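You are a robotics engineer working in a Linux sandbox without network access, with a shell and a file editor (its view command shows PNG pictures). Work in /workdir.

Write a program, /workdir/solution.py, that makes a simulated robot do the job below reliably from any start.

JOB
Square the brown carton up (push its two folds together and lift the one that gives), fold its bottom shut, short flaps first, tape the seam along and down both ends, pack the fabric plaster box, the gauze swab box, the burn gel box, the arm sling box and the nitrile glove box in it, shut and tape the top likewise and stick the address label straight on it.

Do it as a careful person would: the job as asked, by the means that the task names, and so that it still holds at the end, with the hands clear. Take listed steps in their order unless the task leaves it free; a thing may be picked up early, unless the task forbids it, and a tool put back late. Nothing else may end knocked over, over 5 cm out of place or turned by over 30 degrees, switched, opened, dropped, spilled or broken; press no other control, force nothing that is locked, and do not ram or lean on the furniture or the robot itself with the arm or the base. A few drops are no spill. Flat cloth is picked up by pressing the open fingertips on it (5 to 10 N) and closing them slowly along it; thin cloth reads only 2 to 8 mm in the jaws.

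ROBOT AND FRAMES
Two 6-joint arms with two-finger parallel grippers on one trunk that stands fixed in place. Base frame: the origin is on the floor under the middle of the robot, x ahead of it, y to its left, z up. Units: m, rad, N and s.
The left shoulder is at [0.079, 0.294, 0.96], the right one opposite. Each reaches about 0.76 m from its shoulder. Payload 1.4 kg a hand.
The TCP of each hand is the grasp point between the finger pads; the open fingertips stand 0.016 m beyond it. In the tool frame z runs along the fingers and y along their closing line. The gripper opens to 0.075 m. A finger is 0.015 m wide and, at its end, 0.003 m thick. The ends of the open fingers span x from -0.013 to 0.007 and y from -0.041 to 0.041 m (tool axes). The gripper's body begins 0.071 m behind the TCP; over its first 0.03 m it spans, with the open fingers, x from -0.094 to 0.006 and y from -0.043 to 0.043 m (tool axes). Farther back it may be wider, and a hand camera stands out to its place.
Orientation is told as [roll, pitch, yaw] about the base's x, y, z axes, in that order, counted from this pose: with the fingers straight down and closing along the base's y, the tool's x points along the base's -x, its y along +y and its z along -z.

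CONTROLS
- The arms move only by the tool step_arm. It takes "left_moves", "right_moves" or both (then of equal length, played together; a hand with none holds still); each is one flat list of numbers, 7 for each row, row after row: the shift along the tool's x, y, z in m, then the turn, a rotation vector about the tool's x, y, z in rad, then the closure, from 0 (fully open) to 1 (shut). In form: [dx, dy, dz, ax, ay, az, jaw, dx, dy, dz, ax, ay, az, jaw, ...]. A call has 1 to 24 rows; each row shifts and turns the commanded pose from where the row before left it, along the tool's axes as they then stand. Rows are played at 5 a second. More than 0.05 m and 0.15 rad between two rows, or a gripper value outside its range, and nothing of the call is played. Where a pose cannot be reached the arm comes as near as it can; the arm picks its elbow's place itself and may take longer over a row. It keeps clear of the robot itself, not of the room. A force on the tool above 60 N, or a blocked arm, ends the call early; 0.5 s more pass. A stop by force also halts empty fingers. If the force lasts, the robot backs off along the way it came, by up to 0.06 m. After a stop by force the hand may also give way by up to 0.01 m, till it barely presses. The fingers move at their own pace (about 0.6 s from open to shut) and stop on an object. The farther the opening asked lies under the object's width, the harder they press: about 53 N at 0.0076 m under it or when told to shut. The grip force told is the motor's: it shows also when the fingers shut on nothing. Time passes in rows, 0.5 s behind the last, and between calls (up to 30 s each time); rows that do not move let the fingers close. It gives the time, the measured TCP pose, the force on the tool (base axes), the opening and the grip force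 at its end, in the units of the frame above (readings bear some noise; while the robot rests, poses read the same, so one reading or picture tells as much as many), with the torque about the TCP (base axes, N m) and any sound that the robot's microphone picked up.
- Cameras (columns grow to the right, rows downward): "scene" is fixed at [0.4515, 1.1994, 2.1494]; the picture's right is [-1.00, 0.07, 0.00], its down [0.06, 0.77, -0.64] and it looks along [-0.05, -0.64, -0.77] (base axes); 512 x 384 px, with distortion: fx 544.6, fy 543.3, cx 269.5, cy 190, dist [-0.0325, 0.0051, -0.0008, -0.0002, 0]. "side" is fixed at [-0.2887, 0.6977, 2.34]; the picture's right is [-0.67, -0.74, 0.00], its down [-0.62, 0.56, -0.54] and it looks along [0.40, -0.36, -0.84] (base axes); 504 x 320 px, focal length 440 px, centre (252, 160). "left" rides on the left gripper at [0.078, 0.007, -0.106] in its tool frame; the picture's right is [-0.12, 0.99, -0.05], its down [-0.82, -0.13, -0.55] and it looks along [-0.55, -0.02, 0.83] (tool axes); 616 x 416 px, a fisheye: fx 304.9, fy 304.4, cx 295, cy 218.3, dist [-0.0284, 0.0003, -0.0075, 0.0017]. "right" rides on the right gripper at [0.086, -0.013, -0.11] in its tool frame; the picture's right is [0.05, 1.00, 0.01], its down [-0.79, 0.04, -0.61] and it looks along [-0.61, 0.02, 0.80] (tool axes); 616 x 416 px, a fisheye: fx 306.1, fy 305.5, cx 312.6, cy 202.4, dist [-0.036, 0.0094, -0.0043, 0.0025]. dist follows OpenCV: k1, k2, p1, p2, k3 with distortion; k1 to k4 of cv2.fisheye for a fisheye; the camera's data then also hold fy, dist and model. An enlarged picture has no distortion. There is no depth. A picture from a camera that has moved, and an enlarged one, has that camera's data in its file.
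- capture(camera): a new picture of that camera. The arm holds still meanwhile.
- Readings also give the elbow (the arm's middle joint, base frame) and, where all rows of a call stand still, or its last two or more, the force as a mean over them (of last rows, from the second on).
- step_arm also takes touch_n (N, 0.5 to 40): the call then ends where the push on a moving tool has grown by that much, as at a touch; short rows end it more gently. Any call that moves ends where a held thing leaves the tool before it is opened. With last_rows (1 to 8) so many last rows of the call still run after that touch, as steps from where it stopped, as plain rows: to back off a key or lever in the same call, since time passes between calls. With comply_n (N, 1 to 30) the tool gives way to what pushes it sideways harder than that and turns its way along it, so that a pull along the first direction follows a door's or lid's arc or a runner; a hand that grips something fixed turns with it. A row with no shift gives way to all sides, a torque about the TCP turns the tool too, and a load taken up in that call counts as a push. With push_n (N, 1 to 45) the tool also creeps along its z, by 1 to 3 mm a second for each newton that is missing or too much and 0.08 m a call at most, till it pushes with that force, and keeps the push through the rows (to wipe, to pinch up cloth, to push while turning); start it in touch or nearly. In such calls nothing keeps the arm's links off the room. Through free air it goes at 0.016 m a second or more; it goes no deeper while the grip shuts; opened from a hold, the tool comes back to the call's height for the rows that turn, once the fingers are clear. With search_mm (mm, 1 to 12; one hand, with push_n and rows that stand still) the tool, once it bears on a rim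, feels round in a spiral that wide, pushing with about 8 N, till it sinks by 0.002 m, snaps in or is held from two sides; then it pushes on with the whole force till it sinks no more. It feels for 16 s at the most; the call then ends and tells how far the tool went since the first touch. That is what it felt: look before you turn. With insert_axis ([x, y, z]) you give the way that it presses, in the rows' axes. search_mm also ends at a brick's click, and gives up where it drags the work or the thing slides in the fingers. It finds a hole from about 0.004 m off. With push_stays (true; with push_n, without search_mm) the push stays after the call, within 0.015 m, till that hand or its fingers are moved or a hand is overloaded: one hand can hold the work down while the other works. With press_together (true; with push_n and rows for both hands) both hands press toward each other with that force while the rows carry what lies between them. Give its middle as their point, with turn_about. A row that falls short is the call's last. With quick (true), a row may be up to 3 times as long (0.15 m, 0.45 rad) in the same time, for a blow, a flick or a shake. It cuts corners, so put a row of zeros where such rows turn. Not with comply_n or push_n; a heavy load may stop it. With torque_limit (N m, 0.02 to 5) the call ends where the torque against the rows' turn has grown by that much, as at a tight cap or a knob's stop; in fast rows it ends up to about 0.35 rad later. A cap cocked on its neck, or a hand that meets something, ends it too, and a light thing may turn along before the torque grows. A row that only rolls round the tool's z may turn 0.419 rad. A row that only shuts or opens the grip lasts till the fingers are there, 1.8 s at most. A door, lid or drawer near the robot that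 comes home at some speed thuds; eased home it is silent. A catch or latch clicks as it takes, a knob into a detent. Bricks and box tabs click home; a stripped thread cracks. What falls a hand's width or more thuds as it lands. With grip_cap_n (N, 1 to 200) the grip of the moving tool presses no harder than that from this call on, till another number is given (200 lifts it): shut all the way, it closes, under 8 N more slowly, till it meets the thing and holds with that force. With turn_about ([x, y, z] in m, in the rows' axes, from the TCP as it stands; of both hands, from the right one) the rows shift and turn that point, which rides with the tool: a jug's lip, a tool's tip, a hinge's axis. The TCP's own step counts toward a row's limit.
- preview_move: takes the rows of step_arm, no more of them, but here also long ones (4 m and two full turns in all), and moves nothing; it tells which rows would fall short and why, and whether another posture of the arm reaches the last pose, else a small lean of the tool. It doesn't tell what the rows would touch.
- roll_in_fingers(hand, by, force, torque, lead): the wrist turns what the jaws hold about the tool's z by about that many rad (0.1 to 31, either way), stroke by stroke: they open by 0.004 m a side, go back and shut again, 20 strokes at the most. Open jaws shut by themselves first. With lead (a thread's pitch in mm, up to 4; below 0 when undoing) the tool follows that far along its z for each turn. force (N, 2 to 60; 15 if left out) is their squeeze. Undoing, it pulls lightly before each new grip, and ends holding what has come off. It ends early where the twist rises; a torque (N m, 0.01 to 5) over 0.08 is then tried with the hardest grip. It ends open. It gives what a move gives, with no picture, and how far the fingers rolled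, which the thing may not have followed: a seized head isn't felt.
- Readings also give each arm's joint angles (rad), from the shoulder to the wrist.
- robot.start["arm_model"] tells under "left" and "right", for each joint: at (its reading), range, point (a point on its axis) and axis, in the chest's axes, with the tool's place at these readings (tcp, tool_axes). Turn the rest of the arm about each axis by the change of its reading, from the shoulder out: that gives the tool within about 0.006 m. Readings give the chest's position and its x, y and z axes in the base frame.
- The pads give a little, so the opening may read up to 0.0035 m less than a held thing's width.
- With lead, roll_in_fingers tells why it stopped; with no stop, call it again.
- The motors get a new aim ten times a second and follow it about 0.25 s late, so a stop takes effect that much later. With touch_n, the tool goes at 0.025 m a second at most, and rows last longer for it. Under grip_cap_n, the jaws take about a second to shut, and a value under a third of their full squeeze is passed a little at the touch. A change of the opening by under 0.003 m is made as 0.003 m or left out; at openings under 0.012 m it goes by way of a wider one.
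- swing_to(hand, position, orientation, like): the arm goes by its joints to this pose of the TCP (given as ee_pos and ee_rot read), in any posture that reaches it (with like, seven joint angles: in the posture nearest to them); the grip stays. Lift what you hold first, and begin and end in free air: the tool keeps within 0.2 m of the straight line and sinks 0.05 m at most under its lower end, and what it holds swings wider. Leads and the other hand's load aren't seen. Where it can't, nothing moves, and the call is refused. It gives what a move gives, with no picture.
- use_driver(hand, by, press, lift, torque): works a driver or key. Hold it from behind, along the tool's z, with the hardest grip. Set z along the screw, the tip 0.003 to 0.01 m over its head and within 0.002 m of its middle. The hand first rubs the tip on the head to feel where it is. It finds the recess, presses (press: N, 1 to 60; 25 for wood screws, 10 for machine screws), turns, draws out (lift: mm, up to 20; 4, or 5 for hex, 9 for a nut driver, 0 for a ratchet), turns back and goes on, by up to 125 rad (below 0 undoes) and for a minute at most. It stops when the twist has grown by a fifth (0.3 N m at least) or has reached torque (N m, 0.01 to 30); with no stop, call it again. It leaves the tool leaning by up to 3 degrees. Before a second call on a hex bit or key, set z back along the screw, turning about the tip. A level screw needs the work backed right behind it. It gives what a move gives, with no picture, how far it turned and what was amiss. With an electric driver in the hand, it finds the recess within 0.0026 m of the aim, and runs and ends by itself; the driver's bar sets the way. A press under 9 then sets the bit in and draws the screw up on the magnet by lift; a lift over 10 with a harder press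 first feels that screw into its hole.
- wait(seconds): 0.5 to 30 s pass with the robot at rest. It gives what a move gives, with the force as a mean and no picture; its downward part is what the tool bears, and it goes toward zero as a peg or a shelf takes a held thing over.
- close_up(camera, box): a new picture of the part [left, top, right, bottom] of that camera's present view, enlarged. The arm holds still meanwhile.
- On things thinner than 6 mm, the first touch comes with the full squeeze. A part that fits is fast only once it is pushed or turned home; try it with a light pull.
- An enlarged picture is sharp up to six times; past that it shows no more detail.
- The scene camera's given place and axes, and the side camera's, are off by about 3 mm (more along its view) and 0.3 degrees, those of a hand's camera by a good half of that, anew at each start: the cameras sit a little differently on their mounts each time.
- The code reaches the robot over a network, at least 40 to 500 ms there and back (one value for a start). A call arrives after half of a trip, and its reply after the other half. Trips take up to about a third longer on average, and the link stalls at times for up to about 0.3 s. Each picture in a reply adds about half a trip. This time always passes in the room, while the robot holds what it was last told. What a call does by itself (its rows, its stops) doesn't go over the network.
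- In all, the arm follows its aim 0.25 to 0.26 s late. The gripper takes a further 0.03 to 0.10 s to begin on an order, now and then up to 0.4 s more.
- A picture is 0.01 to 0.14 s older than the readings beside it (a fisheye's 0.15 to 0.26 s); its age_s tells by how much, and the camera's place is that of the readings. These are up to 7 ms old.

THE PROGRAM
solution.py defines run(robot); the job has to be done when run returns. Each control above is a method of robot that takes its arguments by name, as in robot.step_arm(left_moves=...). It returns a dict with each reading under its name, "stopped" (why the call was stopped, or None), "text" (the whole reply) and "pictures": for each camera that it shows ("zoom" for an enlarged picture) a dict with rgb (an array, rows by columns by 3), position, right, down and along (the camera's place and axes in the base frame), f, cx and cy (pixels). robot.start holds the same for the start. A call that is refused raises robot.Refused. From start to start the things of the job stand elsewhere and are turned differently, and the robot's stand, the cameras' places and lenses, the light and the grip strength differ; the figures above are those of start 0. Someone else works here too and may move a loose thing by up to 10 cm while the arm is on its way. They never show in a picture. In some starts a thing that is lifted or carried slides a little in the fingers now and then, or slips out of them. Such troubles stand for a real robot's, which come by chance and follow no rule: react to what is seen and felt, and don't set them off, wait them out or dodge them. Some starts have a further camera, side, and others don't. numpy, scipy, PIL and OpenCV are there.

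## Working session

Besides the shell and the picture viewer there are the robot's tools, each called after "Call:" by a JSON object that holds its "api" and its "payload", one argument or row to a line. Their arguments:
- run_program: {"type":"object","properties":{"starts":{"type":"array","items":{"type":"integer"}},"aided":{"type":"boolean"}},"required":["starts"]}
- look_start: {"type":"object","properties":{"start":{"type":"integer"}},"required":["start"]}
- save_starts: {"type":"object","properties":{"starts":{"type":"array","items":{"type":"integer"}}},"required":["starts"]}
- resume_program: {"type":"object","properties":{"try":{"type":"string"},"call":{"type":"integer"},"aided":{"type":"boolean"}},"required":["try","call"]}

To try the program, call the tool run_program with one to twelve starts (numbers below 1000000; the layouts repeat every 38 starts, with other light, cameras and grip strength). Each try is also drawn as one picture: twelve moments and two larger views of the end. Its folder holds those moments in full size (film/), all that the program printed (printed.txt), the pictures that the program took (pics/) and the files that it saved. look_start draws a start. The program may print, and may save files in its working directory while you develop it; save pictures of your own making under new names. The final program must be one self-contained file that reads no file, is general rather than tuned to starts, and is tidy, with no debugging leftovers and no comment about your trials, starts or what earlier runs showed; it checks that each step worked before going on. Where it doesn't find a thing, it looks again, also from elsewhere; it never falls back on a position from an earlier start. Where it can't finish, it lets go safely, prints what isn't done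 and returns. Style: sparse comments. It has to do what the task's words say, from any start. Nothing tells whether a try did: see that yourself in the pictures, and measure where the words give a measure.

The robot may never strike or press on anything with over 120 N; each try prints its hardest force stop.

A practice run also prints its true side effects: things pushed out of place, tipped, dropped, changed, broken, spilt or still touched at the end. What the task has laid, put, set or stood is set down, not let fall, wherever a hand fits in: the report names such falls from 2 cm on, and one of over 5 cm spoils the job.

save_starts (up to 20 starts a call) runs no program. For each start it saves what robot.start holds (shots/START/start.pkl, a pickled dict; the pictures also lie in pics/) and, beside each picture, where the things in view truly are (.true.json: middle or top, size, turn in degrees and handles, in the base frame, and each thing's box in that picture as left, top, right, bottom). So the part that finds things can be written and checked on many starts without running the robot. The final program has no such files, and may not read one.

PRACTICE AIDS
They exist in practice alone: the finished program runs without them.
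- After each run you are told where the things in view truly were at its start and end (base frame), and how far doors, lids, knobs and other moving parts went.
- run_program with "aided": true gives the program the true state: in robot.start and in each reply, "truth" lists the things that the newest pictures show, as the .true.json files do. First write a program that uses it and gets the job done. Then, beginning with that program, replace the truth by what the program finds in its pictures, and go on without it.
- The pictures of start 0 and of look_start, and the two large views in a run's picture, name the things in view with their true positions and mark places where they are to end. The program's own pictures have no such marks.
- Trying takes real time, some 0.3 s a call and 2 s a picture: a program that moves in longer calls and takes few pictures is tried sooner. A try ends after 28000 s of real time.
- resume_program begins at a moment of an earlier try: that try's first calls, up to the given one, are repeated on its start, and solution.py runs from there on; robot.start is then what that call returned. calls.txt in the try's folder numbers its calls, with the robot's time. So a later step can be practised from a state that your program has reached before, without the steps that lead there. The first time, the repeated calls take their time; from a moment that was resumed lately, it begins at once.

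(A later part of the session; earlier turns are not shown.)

```bash
cd /workdir && cat src/50_handling.py
```

```text
# ---------------------------------------------------------------- taking and laying

HANDY = 14.0


def least(costs):
    return np.unravel_index(costs.argmin(), costs.shape)


def grasp_costs(rig, thing, places, room, gap=None):
    """Costs by place, hand and hold. The first obstacle is what the thing rests on."""
    holds, dislike = thing.holds()
    obstacles = room and eased(room[:1], 0.01) + room[1:] + TRUNK
    return np.stack([unease(hand, places[..., None, :, :] @ holds, obstacles, gap or thing.opening) + dislike
                     for hand in rig.hands], axis=-2)


def find_place(rig, bench, thing, first, then, room, shunned=()):
    """Where to lay a thing, given what each grasp costs before and after. Returns the place, the grasp and the cost."""
    places = bench.places(np.arange(-thing.half_turn, thing.half_turn, np.pi / 12)) @ pose((thing.T[2, 3] - bench.table) * Z)
    balls = placed(places, thing.balls())
    clear = clearance(balls, room[1:], 0.04)
    margin = bench.margin(balls[:, balls[0, :, 2] - balls[0, :, 3] < bench.table + 0.005]).min(axis=1)
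    cost = 4 * (1 - clear / 0.04) ** 2 + 3 * norm((places - thing.T)[:, :3, 3]) + 3 * (margin < 0.03)
    cost += sum(2.0 * (clearance(balls, other.blocks()) < 0.02) for other in shunned)
    fit_ones = (clear > 0.012) & (bench.margin(places[:, :3, 3]) > 0.04) & (margin > 0)
    places, cost = feasible(places[fit_ones], 100 * ~fit_ones.any(), "lay down the " + thing.name), cost[fit_ones]
    for obstacles, most, chance in (([], 300, 3), (room, 1, 0)):
        grasps = grasp_costs(rig, thing, places, obstacles)
        total = cost + (grasps + first).min(axis=(1, 2)) + (grasps + then).min(axis=(1, 2))
        keep = np.argsort(total + chance * np.random.default_rng(0).random(len(total)))[:most]
        places, cost = places[keep], cost[keep]
    return places[0], least(grasps[keep[0]] + first), total.min()


def take(rig, bench, thing, grasp):
    hand, hold = rig.hands[grasp[0]], thing.holds()[0][grasp[1]]
    make_way(rig, rig.other(hand), bench.room())
    hover(rig, hand, thing.T @ hold, bench.room(), thing.opening)
    thing = bench.confirm(thing)
    reach(rig, hand, thing.T @ hold, bench.room(), thing.opening)
    rig.grip(hand, thing.size[1] + 0.0047)
    if abs(rig.grip(hand, 0, thing.squeeze) + 0.001 - thing.size[1]) > 0.006:
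        bench.lost.add(thing.name)
        raise Failed("the %s was not gripped" % thing.name)
    hand.carry(thing, hold)
    rig.go(hand, shifted(hand.goal.T, 0.015 * Z), speed=0.04)
    withdraw(rig, hand, bench.room(), way=Z)
    if thing.mass:
        rig.go(hand, shifted(hand.goal.T, 0.015 * Z), speed=0.05, rest=2)
        hand.load = (np.clip(hand.weigh(hand.load[1]), 0.6 * thing.mass, 1.5 * thing.mass), hand.load[1])
    return hand


def set_down(rig, hand, most):
    """Lower what the hand holds till it bears, and ease the pressure."""
    start, free = hand.goal.T, np.clip(hand.miss[2], -0.004, 0.002)
    for down in np.arange(0.004, most + 0.001, 0.004):
        if hand.miss[2] < free - 0.005:
            break
        rig.go(hand, shifted(start, -down * Z), speed=0.02)
    hand.carry()
    rig.go(hand, shifted(hand.goal.T, -hand.miss), speed=0.04, rest=2)


def lay(rig, bench, hand, place):
    thing, room = replace(hand.thing, T=place), bench.room()
    hover(rig, hand, place @ hand.hold, room, way=Z)
    bench.see_held(hand)
    reach(rig, hand, shifted(place, 0.005 * Z) @ hand.hold, room, way=Z)
    set_down(rig, hand, 0.008)
    bench.note(thing)
    rig.grip(hand, min(hand.gap + (0.03 if thing.mass else 0.011), OPEN_WIDTH))
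    withdraw(rig, hand, bench.room(), way=Z)


def shove(rig, bench, thing, spot, step, down, lean, outcome=None):
    """Set shut fingertips on a spot, pressing down with a force, and take the thing a step along the table."""
    moved, room = replace(thing, T=shifted(thing.T, step) if outcome is None else outcome), bench.room(thing)
    stations = [(touching(place, clinging(lean)), eased(room[:1] + state.blocks(), 0.008) + room[1:] + TRUNK)
                for place, state in ((spot, thing), (spot + step, moved))]
    way, cost, hand = min(((*best_way(hand, stations, 0, steady=20), hand) for hand in rig.hands), key=lambda plan: plan[1])
    start, end = feasible(way, cost, "reach the " + thing.name)
    make_way(rig, rig.other(hand), bench.room())
    reach(rig, hand, shifted(start, 0.025 * Z), bench.room(), 0, way=Z)
    bench.confirm(thing)
    rig.go(hand, start, Aim(start, 0, -down * Z), Aim(end, 0, down * (unit(step) / 2 - Z)), shifted(end, 0.004 * Z), speed=0.04)
    bench.note(moved)
    withdraw(rig, hand, bench.room(), way=Z)
    return bench.seek(moved)


def draw_nearer(rig, bench, box):
    """Press on a box's nearer end and slide it towards the shoulder; it swings round behind the fingertips."""
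    shoulder = min((hand.base for hand in rig.hands), key=lambda base: norm(base - box.T[:3, 3]))
    spot = min(at(box.T, box.size * [(0.25, 0, 0.5), (-0.25, 0, 0.5)]), key=lambda point: norm(point - shoulder))
    steps = turn(Z, vec(0, 0.4, -0.4, 0.8, -0.8)) @ unit((shoulder - spot) * (1, 1, 0)) * vec(0.1, 0.07, 0.04)[:, None, None]
    steps = steps.reshape(-1, 3)
    swept = np.concatenate([placed(shifted(box.T, share * steps), box.balls()) for share in (0.5, 1)], axis=1)
    return shove(rig, bench, box, spot, steps[clearance(swept, bench.others(box), 0.025).argmax()], 4, 1.15)


def bring_within_reach(rig, bench):
    for _ in range(3):
        for box in bench.boxes:
            if grasp_costs(rig, box, box.T, [bench.top]).min() > 100:
                passes(draw_nearer, rig, bench, box)


def relay(rig, bench, thing, then, avoided):
    """Lay a thing on a free place that suits the next grasp."""
    first = grasp_costs(rig, thing, thing.T, bench.room(thing))
    place, grasp, cost = find_place(rig, bench, thing, first, then, bench.room(thing) + avoided)
    lay(rig, bench, take(rig, bench, thing, feasible(grasp, cost, "move the " + thing.name)), place)


def free_up(rig, bench, box):
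    """Move a neighbour that keeps the hands from a box, or else draw the box out."""
    for other in (*bench.boxes, bench.gun):
        costs = grasp_costs(rig, box, box.T, bench.room(box, other))
        hand, hold = least(costs)
        needed = rig.hands[hand].obstacle(box.T @ box.holds()[0][hold], OPEN_WIDTH)
        if costs.min() < 100 and passes(relay, rig, bench, other, 0, bench.kept_free(other) + [low_part(needed, bench)]):
            return
    draw_nearer(rig, bench, box)


def low_part(cluster, bench):
    return Cluster(cluster.balls[cluster.balls[:, 2] - cluster.balls[:, 3] < bench.table + 0.065] + (0, 0, 0, 0.008))


def put_aside(rig, bench, thing, then):
    """Get a thing out of the way and fit for the next grasp, if need be by passing it to the other hand."""
    first = grasp_costs(rig, thing, thing.T, bench.room(thing)).min(axis=1, keepdims=True)
    if first.min() > 100 and isinstance(thing, Box):
        free_up(rig, bench, thing)
    elif not passes(relay, rig, bench, thing, then, bench.kept_free(thing)):
        relay(rig, bench, thing, 1e4 * (first < 100), [])


def fetch(rig, bench, thing, then):
    """Take a thing with a grasp that costs little afterwards, laying it down in between if need be. Returns the grasp."""
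    for limit in (HANDY, 100, 100, 100):
        thing = bench.things[thing.name]
        total = grasp_costs(rig, thing, thing.T, bench.room(thing)) + then
        if total.min() < min(limit + then.min(), 100):
            take(rig, bench, thing, least(total))
            return least(total)
        put_aside(rig, bench, thing, then)
    raise Failed("the %s cannot be taken as needed" % thing.name)


def bring(rig, bench, thing, places, costs):
    """Bring a thing to one of the places, whose costs are given by place, hand and hold."""
    hand, hold = fetch(rig, bench, thing, feasible(costs.min(axis=0), costs.min(), "lay down the " + thing.name))
    lay(rig, bench, rig.hands[hand], places[costs[:, hand, hold].argmin()])


def put_down(rig, bench, hand):
    """Lay what a hand holds on the nearest free place where it can be taken again."""
    thing = hand.thing
    first = np.full((2, len(thing.holds()[0])), 1e4)
    first[rig.hands.index(hand), norm((thing.holds()[0] - hand.hold).reshape(-1, 16)).argmin()] = 0
    place, _, cost = find_place(rig, bench, thing, first, 0, bench.room() + bench.kept_free(thing))
    lay(rig, bench, hand, place if cost < 100 else thing.T)


def stand_clear(rig, bench):
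    passes(make_way, rig, rig.right, bench.room())
    for hand in rig.hands:
        make_way(rig, hand, bench.room())


def let_go(rig, bench):
    """Take both hands off the work and park them, empty."""
    def loosen(hand):
        if hand.thing and hand.gap < 0.5 * hand.thing.size[1]:
            bench.note(replace(hand.thing, T=shifted(hand.thing.T, (hand.T - hand.thing.T)[:3, 3] * (1, 1, 0))))
            bench.lost.add(hand.thing.name)
            hand.carry()
        if not hand.thing and hand.busy:
            rig.grip(hand, min(hand.gap + 0.03, OPEN_WIDTH))
        withdraw(rig, hand, bench.room() + [rig.other(hand).obstacle()], way=Z if hand.thing else 0.3 * Z - hand.T[:3, 2])

    def park(hand):
        if hand.thing:
            put_down(rig, bench, hand)
        make_way(rig, hand, bench.room())

    passes(rig.move, {hand: [hand.T] for hand in rig.hands}, 0.04, but=Failed)
    for _ in range(3):
        hands = sorted(rig.hands, key=lambda hand: hand.thing is not None)
        if all([passes(step, hand, but=Failed) for step, hand in product((loosen, park), hands)]):
            return
```

```bash
cd /workdir && cat src/20_rig.py && cat src/45_things.py
```

```text
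# ---------------------------------------------------------------- moving

OPEN_WIDTH = 0.075
MOST_ROWS = 24
TIP = vec(0.005, 0, 0.016)


@dataclass
class Aim:
    """A true tool pose, the opening, and the force that a point of the tool is to exert there."""
    T: np.ndarray
    gap: float = None
    push: np.ndarray = field(default_factory=lambda: np.zeros(3))
    point: np.ndarray = field(default_factory=lambda: TIP)


class Hand(Arm):
    """An arm with its calibration, its last order and its last readings."""

    def __init__(self, name, start):
        model = start["arm_model"][name]
        super().__init__(vec(*model["point"][0][:2], model["point"][1][2]) + start["chest position"])
        self.name, self.side = name, 1 if name == "left" else -1
        self.offset, self.shift, self.flex, self.stiction = np.zeros(6), np.zeros(3), FLEX, STICTION
        self.heading, self.trim = np.zeros(6), np.zeros(6)
        self.carry()
        self.read(start)
        self.order, self.adrift = self.told, False
        self.goal = Aim(self.T, OPEN_WIDTH)
        self.lens = View(name, start["pictures"][name])
        self.mount = inv(self.told) @ self.lens.told

    def read(self, reply):
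        angles = Rotation.from_euler("xyz", reply[self.name + "_ee_rot"])
        self.told = pose(reply[self.name + "_ee_pos"] + self.shift, angles.as_matrix() @ DOWN)
        self.q = self.joints(self.told)[0]
        self.gap = reply[self.name + "_gripper_width"]

    def carry(self, thing=None, hold=pose()):
        """Note what the hand holds, and the tool's pose in that thing's frame."""
        self.thing, self.hold = thing, hold
        self.held = placed(inv(hold), thing.balls()) if thing else np.zeros((0, 4))
        self.load = (thing.mass if thing else 0.0, inv(hold)[:3, 3])

    @property
    def busy(self):
        return bool(self.thing or self.goal.push.any() or self.gap > self.goal.gap + 0.0015)

    @property
    def strain(self):
        """Joint torques from outside, as the joints' lag behind their order shows them."""
        return (self.q - self.joints(self.order)[0] + self.heading * self.stiction) * STIFFNESS

    @property
    def true_q(self):
        return self.q + self.offset + self.flex * (self.own_weight(self.q) + self.strain)

    @property
    def T(self):
        return self.tool(self.true_q)

    def balls(self, q, gap=None):
        shoulder, elbow, pitch, _, _, tcp = self.links(q)
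        tool = np.vstack([tool_balls(self.gap if gap is None else gap), self.held])
        return np.concatenate([placed(T, part) for T, part in zip((tcp, shoulder, elbow, pitch), (tool, *LIMBS))], axis=-2)

    def clearance(self, q, obstacles, gap=None, enough=0.05):
        balls = self.balls(q, gap)
        tool, shoulder = balls[:, 2:2 * len(FINGER) + len(PALM):4], inv(self.links(q)[0])
        own = OWN_ARM.distance(tool[..., :3] @ shoulder[:, :3, :3].mT + shoulder[:, None, :3, 3]) - tool[..., 3]
        return np.minimum(clearance(balls, obstacles, enough), own.min(axis=1))

    def obstacle(self, T=None, gap=None):
        balls = self.balls(self.true_q if T is None else self.joints(T)[0], gap)
        return Cluster(balls[(balls[:, 3] > 0.009) | (np.arange(len(balls)) % 3 == 0)])

    def weight(self, q):
        return self.torques(q, self.load[1], -9.81 * self.load[0] * Z)

    def weigh(self, centre):
        """The mass that hangs at a point of the tool."""
        per_kilo = self.torques(self.q, centre, -9.81 * Z) / (STICTION * STIFFNESS)
        return per_kilo @ (self.strain / (STICTION * STIFFNESS)) / (per_kilo @ per_kilo)

    def levers(self, point):
        return np.column_stack([self.torques(self.q, point, axis) for axis in (X, Y, Z)])

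    def felt(self, point=TIP):
        """The force on a point of the tool, without the load's weight."""
        trust = 1 / (STICTION * STIFFNESS)
        return np.linalg.lstsq(self.levers(point) * trust[:, None], (self.strain - self.weight(self.q)) * trust)[0]

    @property
    def miss(self):
        return at(self.goal.T, self.goal.point) - at(self.T, self.goal.point)

    def lacking(self):
        """The force that would take the tool's point to its goal."""
        levers = self.levers(self.goal.point)
        return np.linalg.solve(levers.T / STIFFNESS @ levers + np.eye(3) / 1500, self.miss)

    def orders(self, aims):
        """Poses to command so that the soft, sticky joints reach the aims."""
        out, last = [], self.joints(self.goal.T)[0]
        for goal in aims:
            q = self.joints(goal.T)[0]
            self.heading = np.clip(self.heading + (q - last) / 0.003, -1, 1)
            outside = self.weight(q) - self.torques(q, goal.point, goal.push)
            motor = q - self.offset - self.flex * (self.own_weight(q) + outside)
            motor += self.heading * self.stiction + self.trim - outside / STIFFNESS
            out.append(self.tool(np.clip(motor, LOW + 0.004, HIGH - 0.004)))
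            last = q
        return out

    def row(self, order, goal):
        step = inv(self.order) @ order
        self.order, self.goal = order, goal
        return [*step[:3, 3], *log(step[:3, :3]), np.clip(1 - goal.gap / OPEN_WIDTH, 0, 1)]

    def halt(self, gap):
        """After a stop, the measured pose is the commanded one."""
        self.order, self.heading, self.adrift = self.told, np.zeros(6), True
        self.goal = Aim(self.T, gap)


def rows_of(start, aims, counts):
    """Aims for single rows: so many for each leg of the way."""
    out = []
    for goal, count in zip(aims, counts):
        goal = replace(goal, gap=start.gap if goal.gap is None else goal.gap)
        for share in np.arange(1, count + 1) / count:
            out.append(replace(goal, T=between(start.T, goal.T, share),
                               push=start.push + share * (goal.push - start.push)))
        start = goal
    return out


class Rig:
    """The robot, moved in true coordinates."""

    def __init__(self, robot):
        self.robot, self.heard = robot, ""
        self.left, self.right = self.hands = [Hand(name, robot.start) for name in ("left", "right")]
        self.fixed = {name: View(name, data) for name, data in robot.start["pictures"].items()
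                      if name in ("scene", "side")}
        grey = np.vstack([hand.balls(hand.q) for hand in self.hands])
        grey = grey[grey[:, 3] > 0.009, :3]
        for view in (*self.fixed.values(), self.left.lens, self.right.lens):
            if view.sees(grey).sum() > 10:
                view.cast = np.median(view.tones_at(view.pixels(grey[view.sees(grey)])), axis=0) * (0, 1, 1)

    def other(self, hand):
        return self.right if hand is self.left else self.left

    def call(self, name, **arguments):
        reply = getattr(self.robot, name)(**arguments)
        for hand in self.hands:
            if hand.name + "_ee_pos" in reply:
                hand.read(reply)
        self.heard += " " + str(reply.get("heard", ""))
        return reply

    def hears(self, sound):
        """Whether the sound came since this was last asked."""
        heard, self.heard = self.heard, ""
        return sound in heard

    def move(self, ways, speed=0.15, spin=0.55, rest=0, **options):
        """Move hands along their lists of aims, leg by leg together."""
        ways = {hand: [a if isinstance(a, Aim) else Aim(a) for a in way] for hand, way in ways.items()}
        legs = max(map(len, ways.values()))
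        counts = np.ones(legs + rest, int)
        for hand, way in ways.items():
            way += way[-1:] * (len(counts) - len(way))
            for k, (a, b) in enumerate(zip([hand.goal] + way, way)):
                far, angle = apart(a.T, b.T)
                counts[k] = max(counts[k], np.ceil(5 * max(far / speed, angle / spin, norm(b.push - a.push) / 8) - 1e-6))
        rows = {hand: rows_of(hand.goal, way, counts) for hand, way in ways.items()}
        orders = {hand: hand.orders(rows[hand]) for hand in ways}
        steps = []
        for k in range(counts.sum()):
            spans = {hand: (orders[hand][k - 1] if k else hand.order, orders[hand][k]) for hand in ways}
            parts = int(max(np.max(vec(*apart(*span)) / (0.049, 0.148)) for span in spans.values())) + 1
            steps += [{hand: (between(*spans[hand], (i + 1) / parts), rows[hand][k]) for hand in ways}
                      for i in range(parts)]
        for first in range(0, len(steps), MOST_ROWS):
            played = self.play(steps[first:first + MOST_ROWS], options)
            if played is not None:
                return self.move({hand: [step[hand][1] for step in steps[first + played:]] for hand in ways}, speed, spin, **options)

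    def play(self, steps, options):
        """Send rows. A row that falls short is the last one. After a false alarm, returns how many were played whole."""
        steps = [{hand: (hand.order, hand.goal) for hand in steps[0]}] + steps
        gripped = {hand: hand.gap for hand in steps[0] if hand.goal.gap == 0 and hand.gap > 0.001}
        moves = {hand.name + "_moves": [float(x) for step in steps[1:] for x in hand.row(*step[hand])] for hand in steps[0]}
        reply = self.call("step_arm", **moves, **options)
        for name, row, short in re.findall(r"(left|right) hand out of reach\D*(\d+)(?:.*short by ([\d.]+) m)?", reply["text"]):
            for hand, (order, goal) in steps[int(row)].items():
                if hand.name == name:
                    last, before = steps[int(row) - 1][hand]
                    share = min(1, float(short or 0) / (apart(order, last)[0] + 1e-6))
                    hand.order, hand.goal = between(order, last, share), replace(goal, T=between(goal.T, before.T, share))
                    hand.adrift = True
                elif hand.order is steps[-1][hand][0]:
                    hand.order, hand.goal = order, goal
        if reply["stopped"]:
            k = np.argmin([sum(np.dot(apart(hand.T, goal.T), (1, 0.1)) + abs(hand.gap - goal.gap) for hand, (_, goal) in step.items())
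                           for step in steps])
            for hand, (_, goal) in steps[k].items():
                hand.halt(goal.gap)
            if "held thing" not in reply["stopped"] or any(hand.gap < 0.6 * gap for hand, gap in gripped.items()):
                raise Failed("a move was stopped: %s" % reply["stopped"])
            return min(k, len(steps) - 2)
        if any(apart(hand.order, order)[0] > 0.012 for hand, (order, _) in steps[-1].items()):
            raise Balked("a pose was out of reach")
        return None

    def go(self, hand, *aims, **how):
        self.move({hand: aims}, **how)

    def lead(self, ways, most=6.0, sliding=False, speed=0.05):
        """Move against a resistance, leg by leg, making up the force that lacks; when sliding, only across the push."""
        extra = {hand: np.zeros(3) for hand in ways}
        for aims in zip(*ways.values()):
            for hand, goal in zip(ways, aims):
                extra[hand] -= sliding * unit(goal.push) * (extra[hand] @ unit(goal.push))
                extra[hand] *= most / max(norm(extra[hand]), most)
            self.move({hand: [replace(goal, push=goal.push + extra[hand])] for hand, goal in zip(ways, aims)}, speed)
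            for hand in ways:
                extra[hand] += 0.8 * hand.lacking()

    def grip(self, hand, gap, force=200):
        if gap > hand.gap:
            self.go(hand, replace(hand.goal, gap=gap), rest=1)
        self.go(hand, replace(hand.goal, gap=gap), rest=3 if force == 200 else 7, grip_cap_n=force)
        return hand.gap

    def settle(self, hand, within=0.0015, point=TIP):
        """Take out what is left of the error, in free air."""
        for _ in range(3):
            if not within < norm(at(hand.T, point) - at(hand.goal.T, point)) < 0.018:
                break
            miss = hand.joints(hand.goal.T)[0] - hand.true_q
            short = miss * hand.heading > 0
            hand.trim += np.clip(miss, -0.05, 0.05) * (short | (np.abs(miss) > hand.stiction))
            hand.heading = np.where(~short & (np.abs(miss) > 0.003), 0.6 * np.sign(miss), hand.heading)
            self.go(hand, hand.goal, rest=1)

    def swing(self, hand, T):
        """Go by the joints; this also makes the commanded pose known again."""
        hand.trim = np.zeros(6)
        goal = Aim(T, hand.goal.gap)
        order = hand.orders([goal])[0]
        angles = Rotation.from_matrix(order[:3, :3] @ DOWN).as_euler("xyz")
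        try:
            reply = self.call("swing_to", hand=hand.name, position=(order[:3, 3] - hand.shift).tolist(),
                              orientation=angles.tolist())
        except self.robot.Refused:
            return False
        if reply["stopped"]:
            hand.halt(goal.gap)
            return False
        hand.order, hand.goal, hand.adrift = order, goal, False
        return True

    def camera(self, name):
        """The named camera's lens at its present, true pose."""
        for hand in self.hands:
            hand.lens.T = hand.T @ hand.mount
        camera = self.fixed.get(name) or getattr(self, name).lens
        camera.arms = [hand.obstacle() for hand in self.hands]
        return camera

    def look(self, name, points=None):
        """A whole picture, or an enlarged one of the part that holds the points (None if out of view)."""
        camera = self.camera(name)
        if points is None:
            view = View(name, self.call("capture", camera=name)["pictures"][name])
        else:
            pixels = camera.pixels(points)
            low, high = np.maximum(pixels.min(axis=0) - 3, 0), np.minimum(pixels.max(axis=0) + 3, camera.size)
            if np.any(high - low < 12):
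                return None
            try:
                reply = self.call("close_up", camera=name, box=[int(x) for x in (*low, *high)])
            except self.robot.Refused:
                return None
            view = View(name, reply["pictures"]["zoom"])
        view.T, view.cast, view.arms = camera.T, camera.cast, camera.arms
        return view


# ---------------------------------------------------------------- the things

CARD = 0.003
LENGTH, WIDTH, FLAP = 0.22, 0.15, 0.076
HALF, HALF_WIDTH = 0.1135, 0.0785
LONG_PIVOT, SHORT_PIVOT = 0.0505, 0.047
WALLS = ("front", "right", "back", "left")
BOTTOM, TOP = -1, 1
FLAPS = list(product(WALLS, (BOTTOM, TOP)))
FLAT = np.pi / 2

BROWN = Colour((0.15, -0.24), (0.33, -0.52), 0.05)
WHITE = Colour((-0.01, -0.02), (0.04, -0.07), 0.05, 5.0)
RED = Colour((0.48, -0.03), (1.15, -0.09), 0.14)


def nudged(T, x):
    """Shifted by x[:3] and turned about z, y and x by as much as follows."""
    return pose(T[:3, 3] + x[:3], exp(np.r_[x[3:6], 0, 0][2::-1]) @ T[:3, :3])


def doubt(place, shear=0.02, bottom=0.03, top=0.03):
    """How far a carton may be from where it is thought to be, and its flaps from their angles."""
    return vec(place, place, 0.001, 7 * place, shear, *[bottom, top] * 4)


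def lowest(thing):
    return min(block.corners[:, 2].min() for block in thing.blocks())


def resting(thing, T, height):
    thing = replace(thing, T=T)
    return replace(thing, T=shifted(T, (height - lowest(thing)) * Z))


@dataclass
class Thing:
    """A rigid thing: the parts that have its colour, its other parts with clear edges, and the rest of its bulk."""
    name: str
    colour: Colour
    coloured: list
    plain: list = ()
    bulk: list = ()
    T: np.ndarray = field(default_factory=pose)
    mass: float = 0.0
    spread, enough, needed = vec(0.006, 0.006, 0.0007, 0.08), 0.27, 0.27

    def _placed(self, parts):
        return [replace(part, T=self.T @ part.T) for part in parts]

    def painted(self):
        return self._placed(self.coloured)

    def shape(self):
        return self._placed([*self.coloured, *self.plain])

    def blocks(self):
        return self.shape() + self._placed(self.bulk)

    def varied(self, x):
        return replace(self, T=nudged(self.T, x))

    def postures(self):
        """How else it may lie after a mishap."""
        return []

    @property
    def size(self):
        return self.coloured[0].size


class Box(Thing):
    opening, squeeze, half_turn, needed = OPEN_WIDTH, 3.0, np.pi / 2, 0.42

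    def holds(self):
        """Tool poses across the box's width, in its frame, and how much each is disliked."""
        along, tilt = np.array(list(product((0, 0.14, 0.28, -0.22), np.arange(-8, 4) * 0.15))).T
        holds = pose(along[:, None] * self.size * X + (self.size[2] / 2 - 0.003) * Z, turn(Y, tilt) @ DOWN)
        return np.vstack([holds, pose(axes=turn(Z, np.pi)) @ holds]), np.tile(2 * np.abs(along) + np.sin(tilt) ** 2, 2)

    def balls(self):
        radius = self.size[2] / 2
        x, y, _ = np.maximum(self.size / 2 - 0.8 * radius, 0)
        return np.vstack([string((-x, side, 0), (x, side, 0), radius, 3) for side in (-y, y)])

    def varied(self, x):
        return replace(self, T=nudged(self.T, x[:6]), coloured=[Block(pose(), self.size * (1 + np.sum(x[6:])))])

    def postures(self):
        return [replace(self, coloured=[Block(pose(), self.size[[0, 2, 1]])])]


class Gun(Thing):
    """The tape gun lies on its side: x runs to its nose, z up from the middle of the roll."""
    opening, squeeze, half_turn = 0.06, 200, np.pi

    def holds(self):
        """Those with the tool's x to the nose are fit for taping."""
        tilt, flip = np.array(list(product((0.2, 0.35, 0.05, -0.15, 0.55, 0.75, -0.35), (1, -1)))).T
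        return pose((-0.05, -0.017, -0.004), [aim(-Z + np.tan(t) * X, f * X) for t, f in zip(tilt, flip)]), 4 * (tilt - 0.2) ** 2

    def balls(self):
        return np.vstack([string((-0.14, -0.017, 0), (-0.04, -0.017, 0), 0.017, 5), string((0.1, -0.04, 0), (0.125, -0.045, 0), 0.033, 2),
                          [(*(ROLL + 0.026 * turn(Z, k * np.pi / 4) @ X), 0.033) for k in range(8)]])


class Label(Thing):
    """x runs from the free end to the end that rests on the feeder."""
    opening, squeeze, half_turn = 0.04, 200, np.pi / 2

    def holds(self):
        bearing, flip = np.array(list(product(np.arange(-0.9, 0.91, 0.15), (1, -1)))).T
        return pose((-0.045, 0, 0), [aim(turn(Z, b) @ X, f * turn(Z, b) @ Y) for b, f in zip(bearing, flip)]), 3 * bearing ** 2

    def balls(self):
        return np.vstack([string((-0.02, y, 0), (0.04, y, -0.025), 0.01, 3) for y in (-0.024, 0.024)])


@dataclass
class Carton:
    """x runs from the left wall to the right one, y to the front wall, z to the top; shear is 90 degrees when square."""
    T: np.ndarray
    shear: float = np.pi / 2
    folds: dict = field(default_factory=dict)
    colour: Colour = BROWN
    name, half_turn, spread, enough, needed = "carton", np.pi / 2, doubt(0.006), 0.33, 0.33

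    def wall(self, name):
        """A frame in the wall's middle with y outward and z to the top, and the wall's length."""
        slant = WIDTH * vec(np.cos(self.shear), -np.sin(self.shear), 0)
        corners = vec(-LENGTH / 2, WIDTH / 2, 0) + np.array([0 * X, LENGTH * X, LENGTH * X + slant, slant, 0 * X])
        a, b = corners[WALLS.index(name):][:2]
        return self.T @ pose((a + b) / 2, aim(Z, b - a)) @ pose((0, 0.002, 0)), norm(b - a)

    def flap(self, name, end, fold=None):
        """A frame in the middle of the flap's crease with y out of its outer face and z to its free edge."""
        T, length = self.wall(name)
        fold = self.folds.get((name, end), 0) if fold is None else fold
        pivot = LONG_PIVOT if length > 0.2 else SHORT_PIVOT
        return T @ pose((0, 0, end * pivot), np.diag([end, 1, end]) @ turn(X, fold)), length - 0.006

    def folds_at(self):
        """The middles of the two edges along which the carton was laid flat."""
        return at(self.T, [(-LENGTH / 2, WIDTH / 2, 0),
                           (LENGTH / 2 + WIDTH * np.cos(self.shear), WIDTH * (0.5 - np.sin(self.shear)), 0)])

    def folded(self, end, **folds):
        return replace(self, folds={**self.folds, **{(name, end): fold for name, fold in folds.items()}})

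    def panels(self):
        out = {}
        for name in WALLS:
            T, length = self.wall(name)
            out[name] = Block(T, vec(length, CARD, 2 * (LONG_PIVOT if length > 0.2 else SHORT_PIVOT)))
            for end in (BOTTOM, TOP):
                T, length = self.flap(name, end)
                out[name, end] = Block(T @ pose((0, 0, FLAP / 2)), vec(length, CARD, FLAP))
        return out

    def blocks(self, *touched, slack=0.012):
        return [replace(block, slack=slack * (key in touched)) for key, block in self.panels().items()]

    shape = painted = blocks

    def varied(self, x):
        folds = {flap: self.folds.get(flap, 0) + change for flap, change in zip(FLAPS, x[5:])}
        return replace(self, T=nudged(self.T, x[:4]), shear=self.shear + np.sum(x[4:5]), folds={**self.folds, **folds})

    def postures(self):
        if self.shear < rad(80):
            return [replace(self, shear=shear) for shear in rad([2, 15, 35, 60, 85])]
        return [replace(self, T=self.T @ pose(axes=turn(X, angle))) for angle in (FLAT, -FLAT)]

    def gauged(self, flap, views, hiders):
        """With a flap at the angle where the pictures show its outline best, however far that is from where it should be."""
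        folds, expected = rad(np.arange(-45, 106, 2)), self.folds.get(flap, 0)
        frames, length = self.flap(*flap, folds)
        outline = np.vstack([string((-0.44, 0, 1), (0.44, 0, 1), 0, 7), *(string((x, 0, 0.3), (x, 0, 0.9), 0, 7) for x in (-0.5, 0.5))])
        face = np.array(list(product(np.linspace(-0.42, 0.42, 5), [0], (0.3, 0.6, 0.88), [0])))
        outline, face = (placed(frames, part * (length, 0, FLAP, 0))[..., :3] for part in (outline, face))
        outline = np.dstack([outline, frames[:, :3, np.repeat((0, 2, 2), 7)].mT])
        rest = [panel for key, panel in self.panels().items() if key != flap]
        panels = [Block(T @ pose(FLAP / 2 * Z), vec(length, CARD, FLAP)) for T in frames]
        score = -3 * np.minimum(np.abs(folds - expected) / 0.3, 1)
        for view in views:
            eye, others = view.T[:3, 3], edges_of(rest)
            others = others[view.sees(others[:, :3], rest + hiders)]
            alone = view.sees(face, hiders) & ~np.any([panel.hides(eye, 2 * face - eye) for panel in rest], axis=0)
            score += ((self.colour.likeness(view.tones_at(view.pixels(face))) ** 0.5 - 0.45) * alone).sum(axis=1)
            score += ((shown(view, outline) - 0.6) * view.sees(outline[..., :3], rest + hiders)).sum(axis=1)
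            if len(others):
                score -= np.array([panel.hides(eye, others[:, :3]) for panel in panels]) @ (shown(view, others) - 0.6) / 2
        best = folds[score.argmax()]
        return self if abs(best - expected) < 0.1 else replace(self, folds={**self.folds, flap: best})


BOXES = [Box(name, colour, [Block(pose(), vec(*size))]) for name, colour, size in (
    ("nitrile glove box", Colour((0.13, 0.3), (0.3, 0.72), 0.08), (0.077, 0.046, 0.031)),
    ("arm sling box", Colour((-0.45, 0.01), (-1.1, 0.02), 0.1), (0.077, 0.05, 0.029)),
    ("burn gel box", RED, (0.091, 0.033, 0.029)),
    ("fabric plaster box", Colour((0.3, -0.37), (0.66, -0.85), 0.09), (0.082, 0.048, 0.025)),
    ("gauze swab box", WHITE, (0.067, 0.052, 0.036)))]

ROLL, ROLLER, ROLLER_RADIUS = vec(0.0355, 0.01, 0), vec(0.1415, -0.049, 0), 0.012
FOR_TAPING = [0, 4]
GUN = Gun("tape gun", RED, [Block(pose((-0.0875, -0.017, 0.001)), vec(0.127, 0.021, 0.029)), Drum(pose(ROLL), vec(0.072, 0.072, 0.048))],
          [Drum(pose(ROLL), vec(0.107, 0.107, 0.048)), Drum(pose(ROLLER - 0.002 * Z), vec(0.023, 0.023, 0.052))],
          [Block(pose((0.11, -0.039, -0.002)), vec(0.08, 0.044, 0.054))], mass=0.48)
LABEL = Label("address label", WHITE, [Block(pose(), vec(0.096, 0.064, 0))])
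FEEDER = Label("label feeder", WHITE, LABEL.coloured, [Block(pose((0.039, 0, -0.038)), vec(0.106, 0.118, 0.073))])
LEAFLET = Thing("leaflet", WHITE, [Block(pose(axes=turn(Y, 0.532)) @ pose((0, 0, 0.1505)), vec(0.002, 0.42, 0.301))], (),
                [Block(pose((0.105, 0, 0.01)), vec(0.18, 0.4, 0.02))])
TABLE = Thing("table", WHITE, [Block(pose(), vec(0.541, 1.096, 0))])
```

```bash
cd /workdir && cat src/60_carton.py src/90_run.py
```

```text
# ---------------------------------------------------------------- turning the carton

CLASP = 6.0
LEVEL_AXES = np.array([turn(Z, bearing) @ turn(Y, np.pi / 2 + dip) @ turn(Z, roll) for bearing, dip, roll
                       in product(np.arange(-2.4, 2.41, 0.12), (0, 0.09, 0.18), np.arange(24) * np.pi / 12)])


class Mouth:
    """The upper end of a standing carton as the robot faces it: its walls' names, its middle and its axes."""

    def __init__(self, carton):
        self.end = TOP if carton.T[2, 2] > 0 else BOTTOM
        self.right, self.left = sorted(("left", "right"), key=lambda name: carton.wall(name)[0][:3, 1] @ (-0.5, 1, 0))
        self.along = unit(carton.T[:3, 0] * (1, 1, 0)) * (1 if self.left == "right" else -1)
        self.out = np.cross(self.along, Z)
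        self.near, self.far = sorted(("front", "back"), key=lambda name: carton.wall(name)[0][:3, 1] @ self.out)
        self.middle = np.mean([carton.flap(name, self.end)[0][:3, 3] for name in (self.near, self.far)], axis=0) + CARD / 2 * Z
        self.carton = carton

    def place(self, along=0.0, out=0.0, up=0.0):
        return self.middle + along * self.along + out * self.out + up * Z

    def ground(self):
        """A level frame on the table under the carton, with x away from the robot."""
        return pose((*self.middle[:2], lowest(self.carton)), aim(Z, self.out))

    def moved_to(self, ground):
        return replace(self.carton, T=ground @ inv(self.ground()) @ self.carton.T)

    def fold(self, name):
        return self.carton.folds.get((name, self.end), 0.0)

    def folded(self, short, *long):
        """The carton with its short flaps and, if given, its near and its far flap at these angles."""
        return self.carton.folded(self.end, left=short, right=short, **dict(zip((self.near, self.far), long)))

    def flaps(self, *names):
        return [(name, self.end) for name in names or WALLS]

    def doubt(self, place, folds):
        return doubt(place, 0.02, *(folds, 0.02)[::-self.end])


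def standing(carton, ground, end):
    """The carton stood on a level frame with that end up; what is now its upper wall faces the robot."""
    return resting(carton, ground @ pose(axes=aim(end * Z, end * Y * (-1 if carton.T[2, 1] < -0.5 else 1))), ground[2, 3])


def carton_balls(carton):
    """Balls along the carton's outermost edges."""
    return np.vstack([placed(T, string((-length / 2, 0, z), (length / 2, 0, z), 0.004, 6))
                      for T, length in (carton.flap(*flap) for flap in FLAPS) for z in (0, FLAP)])


def choose_ground(bench, balls, room, liking, check, what):
    """Find a level frame that has room for the balls and passes a check. Returns what the check gives for it."""
    grounds = bench.places(rad(np.arange(-20, 71, 5)), 0.016)
    rim = np.c_[turn(Z, np.arange(12) * np.pi / 6) @ X * (HALF_WIDTH, HALF, 0), np.zeros(12)]
    margin = bench.margin(placed(grounds, rim)).min(axis=1).clip(None, 0.06)
    usable = (margin > 0.012) & (np.abs(grounds[:, 1, 3]) < 0.35) & (grounds[:, 0, 3] < 0.58)
    grounds = grounds[usable]
    clear = clearance(placed(grounds, balls), room[1:] + TRUNK, 0.06)
    cost = 6 * (1 - margin[usable] / 0.06) ** 2 + 8 * (1 - clear / 0.06) ** 2 + 100 * (clear < 0.009)
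    grounds, cost = grounds[cost < 100], cost[cost < 100]
    cost += liking(grounds)
    for _ in range(min(np.sum(cost < 100), 60)):
        k = cost.argmin()
        try:
            return check(grounds[k])
        except NoRoom:
            cost += 3 * np.exp(-(effort(grounds, grounds[k]) / 0.04) ** 2)
            cost[k] = np.inf
    raise NoRoom("there is no room to " + what)


def effort(grounds, start):
    """How far a carton's ends have to go between level frames."""
    return norm((grounds - start)[..., :3, 3]) + 0.15 * norm((grounds - start)[..., :3, 0])


def clasp_way(hand, stages, spot, room):
    """Aims that press shut fingertips on an end wall from stage to stage. They hold only while the hand is about level."""
    name, stations, pushes = max(("left", "right"), key=lambda wall: stages[0].wall(wall)[0][1, 1] * hand.side), [], []
    for stage in stages:
        wall = stage.panels()[name]
        pushes.append(-wall.T[:3, 1])
        axes = LEVEL_AXES[LEVEL_AXES[:, :, 2] @ pushes[-1] > 0.4]
        corners = np.where(axes.mT @ pushes[-1] > 0, (0.007, 0.003, 0.016), (-0.008, -0.003, 0.016))
        T = touching(at(wall.T, (stage.T[:3, :3] @ spot) @ wall.T[:3, :3] * (1, 0, 1) + CARD / 2 * Y), axes, corners)
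        T = T[(hand.joints(T)[1] > 0.05) & (hand.joints(shifted(T, -0.015 * pushes[-1]))[1] > 0.03)]
        T = T[clearance(placed(T, tool_balls(0)), [wall]) > -0.0005]
        stations.append((T, room + TRUNK + stage.blocks(*WALLS)))
    way = feasible(*best_way(hand, stations, 0), "clasp the carton")
    return [Aim(T, 0, CLASP * push) for T, push in zip(way, pushes)]


def clasp_ways(rig, stages, spot, room):
    swept = clearance(np.array([carton_balls(stage) for stage in stages[1:]]), room[1:] + TRUNK)
    feasible(None, 100 * (swept.min() < 0.008), "move the carton")
    return {hand: clasp_way(hand, stages, spot, room) for hand in rig.hands}, stages[-1]


def clasp(rig, bench, ways, end):
    """Move the carton between both hands; it can swing about the line between them."""
    start = bench.carton
    for hand, way in ways.items():
        reach(rig, hand, shifted(way[0].T, -0.015 * unit(way[0].push)), bench.room(), 0, way=Z - way[0].push)
    bench.confirm(start)
    rig.move({hand: [way[0].T, way[0]] for hand, way in ways.items()}, 0.04)
    rig.move({hand: way[1:] for hand, way in ways.items()}, 0.045, 0.3, rest=2)
    rig.move({hand: [way[-1].T, shifted(way[-1].T, -0.015 * unit(way[-1].push))] for hand, way in ways.items()}, 0.04)
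    bench.note(end)
    for hand, way in ways.items():
        withdraw(rig, hand, bench.room(), way=Z - way[-1].push)
    stand_clear(rig, bench)
    bench.find(end, start, spread=doubt(0.01))


def near_side(carton):
    return -0.055 * Mouth(carton).out @ carton.T[:3, :3]


def swivel(rig, bench):
    """Push the standing carton's left end away till the right hand can get at its right end. Returns its mouth."""
    for _ in range(3):
        mouth = Mouth(bench.carton)
        if not passes(clasp_way, rig.right, [mouth.carton.varied(vec(0, 0, 0, 0.1))], near_side(mouth.carton), []):
            shove(rig, bench, mouth.carton, mouth.place(0.085, -HALF_WIDTH - 0.014, -0.04), 0.075 * turn(Z, -0.15) @ mouth.out, 0, 0.9,
                  turned(mouth.carton.T, mouth.place(-0.1), Z, -0.33))
    return Mouth(bench.carton)


def tip_over(rig, bench, goal):
    """Lift the standing carton by its near side, so that it rolls on to its far wall, where it can be stood on the goal."""
    mouth, room = swivel(rig, bench), bench.room(Carton)
    carton, start, spot = mouth.carton, mouth.ground(), near_side(mouth.carton)
    rolled = [inv(start) @ resting(carton, turned(carton.T, at(carton.T, spot), mouth.along, angle), bench.table).T
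              for angle in rad([0, 15, 32, 46, 70, 80, 90])]
    rolled = [shifted(T, vec(0.009 * k, 0, lift)) for k, (T, lift) in enumerate(zip(rolled, (0, 0, 0.005, 0.025, 0.04, 0.015, 0)))]

    def check(ground):
        stages = [replace(carton, T=between(start, ground, share) @ T) for share, T in zip((0, 0.05, 0.15, 0.4, 0.75, 1, 1), rolled)]
        rolling_way(rig, stages[-1], standing(stages[-1], goal, -mouth.end), room)
        return clasp_ways(rig, stages, spot, room)

    balls = carton_balls(replace(carton, T=rolled[-1]))
    clasp(rig, bench, *choose_ground(bench, balls, room, lambda grounds: 30 * effort(grounds, goal), check, "turn the carton over"))


def rolling_way(rig, lying, upright, room):
    """A hand and poses that stand a lying carton up: pinch the upper flap, lift, and roll half a turn about the slanting fingers."""
    end, name = Mouth(upright).end, max(WALLS, key=lambda wall: lying.wall(wall)[0][2, 1])
    best = (None, np.inf)
    for hand, slant, flip in product(rig.hands[::-1], np.arange(-0.6, 0.61, 0.15), (0, np.pi)):
        hold = pose((0, 0, FLAP - 0.028), turn(Y, slant) @ DOWN @ turn(Z, flip))
        held = placed(inv(lying.flap(name, end, -0.2)[0] @ hold), carton_balls(lying.folded(end, **{name: -0.2})))
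        bends = np.arange(0.25, 1.0, 0.1)
        first, last = (carton.flap(name, end, -bends)[0] @ hold for carton in (lying, upright))
        open_ones = pose(at(lying.flap(name, end)[0], hold[:3, 3]), first[:, :3, :3])
        taking = unease(hand, first, room + TRUNK, 0.014) + unease(hand, open_ones, room + TRUNK, 0.06) + 4 * bends ** 2
        leaving = (unease(hand, last, room + TRUNK, 0.05) + 4 * bends ** 2)[:5]
        before, ends = open_ones[taking.argmin()], (first[taking.argmin()], last[leaving.argmin()])
        total = 3 * slant ** 2 + taking.min() + leaving.min()
        if total > min(best[1], 100):
            continue
        axes = hand.tool(np.linspace(*hand.joints(np.array(ends))[0], 13))[:, :3, :3]
        places = np.linspace(ends[0][:3, 3], ends[1][:3, 3], 13)
        for back, clear in product((0, 0.04, 0.08), (0.04, 0.08, 0.11)):
            way = pose(places - back * unit(ends[0][:3, 2] * (1, 1, 0)), axes)
            way[:, 2, 3] += np.maximum(lowest(lying) + clear - placed(way, held)[..., 2].min(axis=1), 0)
            free = clearance(placed(way, held), room + TRUNK, 0.04).min()
            cost = total + unease(hand, way, room + TRUNK, 0).max() + 10 * (back + clear) + 10 * (1 - free / 0.04) ** 2
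            best = min(best, ((hand, [before, ends[0], *way, ends[1]]), cost + 100 * (free < 0.01)), key=lambda plan: plan[1])
    return feasible(*best, "stand the carton up")


def stand_up(rig, bench, ground, end):
    lying = bench.carton
    upright = standing(lying, ground, end)
    hand, (before, *way) = rolling_way(rig, lying, upright, bench.room(Carton))
    hover(rig, hand, before, bench.room(), 0.06)
    bench.confirm(lying)
    reach(rig, hand, before, bench.room(), 0.06)
    rig.go(hand, Aim(between(before, way[0], 0.5), 0.03), Aim(way[0], 0.014), speed=0.03)
    pinch_card(rig, hand, 30)
    rig.go(hand, *way[1:-1], shifted(way[-1], 0.014 * Z), speed=0.1, spin=0.5)
    bench.note(upright)
    set_down(rig, hand, 0.016)
    rig.grip(hand, 0.05)
    withdraw(rig, hand, bench.room())
    stand_clear(rig, bench)
    bench.find(upright, lying, spread=Mouth(upright).doubt(0.014, 0.1))


def pinch_card(rig, hand, force=200):
    if not 0.3 * CARD < rig.grip(hand, 0, force) < 2.5 * CARD:
        raise Failed("a flap was not gripped")


def slide(rig, bench, liking, avoided=()):
    """Slide the standing carton to a place that is liked, between both hands."""
    mouth, room = swivel(rig, bench), bench.room(Carton)
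    start, spot = mouth.ground(), 0.028 * Z

    def check(ground):
        return clasp_ways(rig, [mouth.moved_to(T) for T in between(start, ground, np.linspace(0, 1, 5))], spot, room)

    balls = carton_balls(mouth.moved_to(pose()))
    clasp(rig, bench, *choose_ground(bench, balls, [*room, *avoided], liking, check, "move the carton"))


def stand(rig, bench, ground, end):
    """Get the carton to stand near a level frame, with that end up."""
    for _ in range(6):
        axis = bench.carton.T[:3, 2] * end
        if abs(axis[2]) < 0.7:
            stand_up(rig, bench, ground, end if axis[0] < 0 else -end)
        elif axis[2] < 0:
            tip_over(rig, bench, ground)
        elif passes(check_flaps, rig, Mouth(bench.carton), bench.room(Carton)):
            return
        else:
            slide(rig, bench, lambda grounds: 200 * effort(grounds, ground))
    raise Failed("the carton does not stand as it should")


# ---------------------------------------------------------------- the job

def steps_of(rig, bench, layout):
    """The job's steps, each with its words."""
    def shutting(end, word):
        return [("fold the %s's short flaps" % word, lambda: (stand(rig, bench, layout.folding[end], end), fold_short_flaps(rig, bench))),
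                ("fold the %s's long flaps" % word, lambda: fold_long_flaps(rig, bench, layout.taping[end])),
                ("tape the " + word, lambda: tape_seam(rig, bench))]

    return [("make room", layout.make_room), ("lay the tape gun ready", layout.ready_gun),
            ("square the carton", layout.square_up), ("make room", layout.make_room),
            ("stand the carton up", lambda: stand(rig, bench, layout.folding[BOTTOM], BOTTOM)), *shutting(BOTTOM, "bottom"),
            ("make room", layout.make_room), ("turn the carton over", lambda: stand(rig, bench, layout.folding[TOP], TOP)),
            *[("pack the boxes", lambda: pack_one(rig, bench))] * len(BOXES), *shutting(TOP, "top"),
            ("stick the label on", lambda: stick_label(rig, bench)), ("press the label down", lambda: press_label(rig, bench)),
            ("put the tape gun back", layout.return_gun), ("take the hands away", lambda: stand_clear(rig, bench))]


def persist(rig, bench, step):
    """Do a step; after a mishap let go, look at the table again and try anew."""
    mishaps = 0
    while True:
        try:
            if mishaps:
                bench.review()
            return step()
        except Failed as trouble:
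            mishaps += 0.5 if isinstance(trouble, Moved) else 1
            print("trouble:", trouble)
            let_go(rig, bench)
            if mishaps >= 3:
                raise


def run(robot):
    rig, undone = Rig(robot), ["the whole job"]
    try:
        bench = Bench(rig, *survey(rig))
        persist(rig, bench, lambda: bring_within_reach(rig, bench))
        steps = steps_of(rig, bench, Layout(rig, bench))
        undone = [words for words, _ in steps]
        for _, step in steps:
            persist(rig, bench, step)
            undone.pop(0)
        print("The job is done.")
    except (Failed, robot.Refused) as trouble:
        print("Stopped, because %s. Not done: %s." % (trouble, ", ".join(dict.fromkeys(undone))))
```

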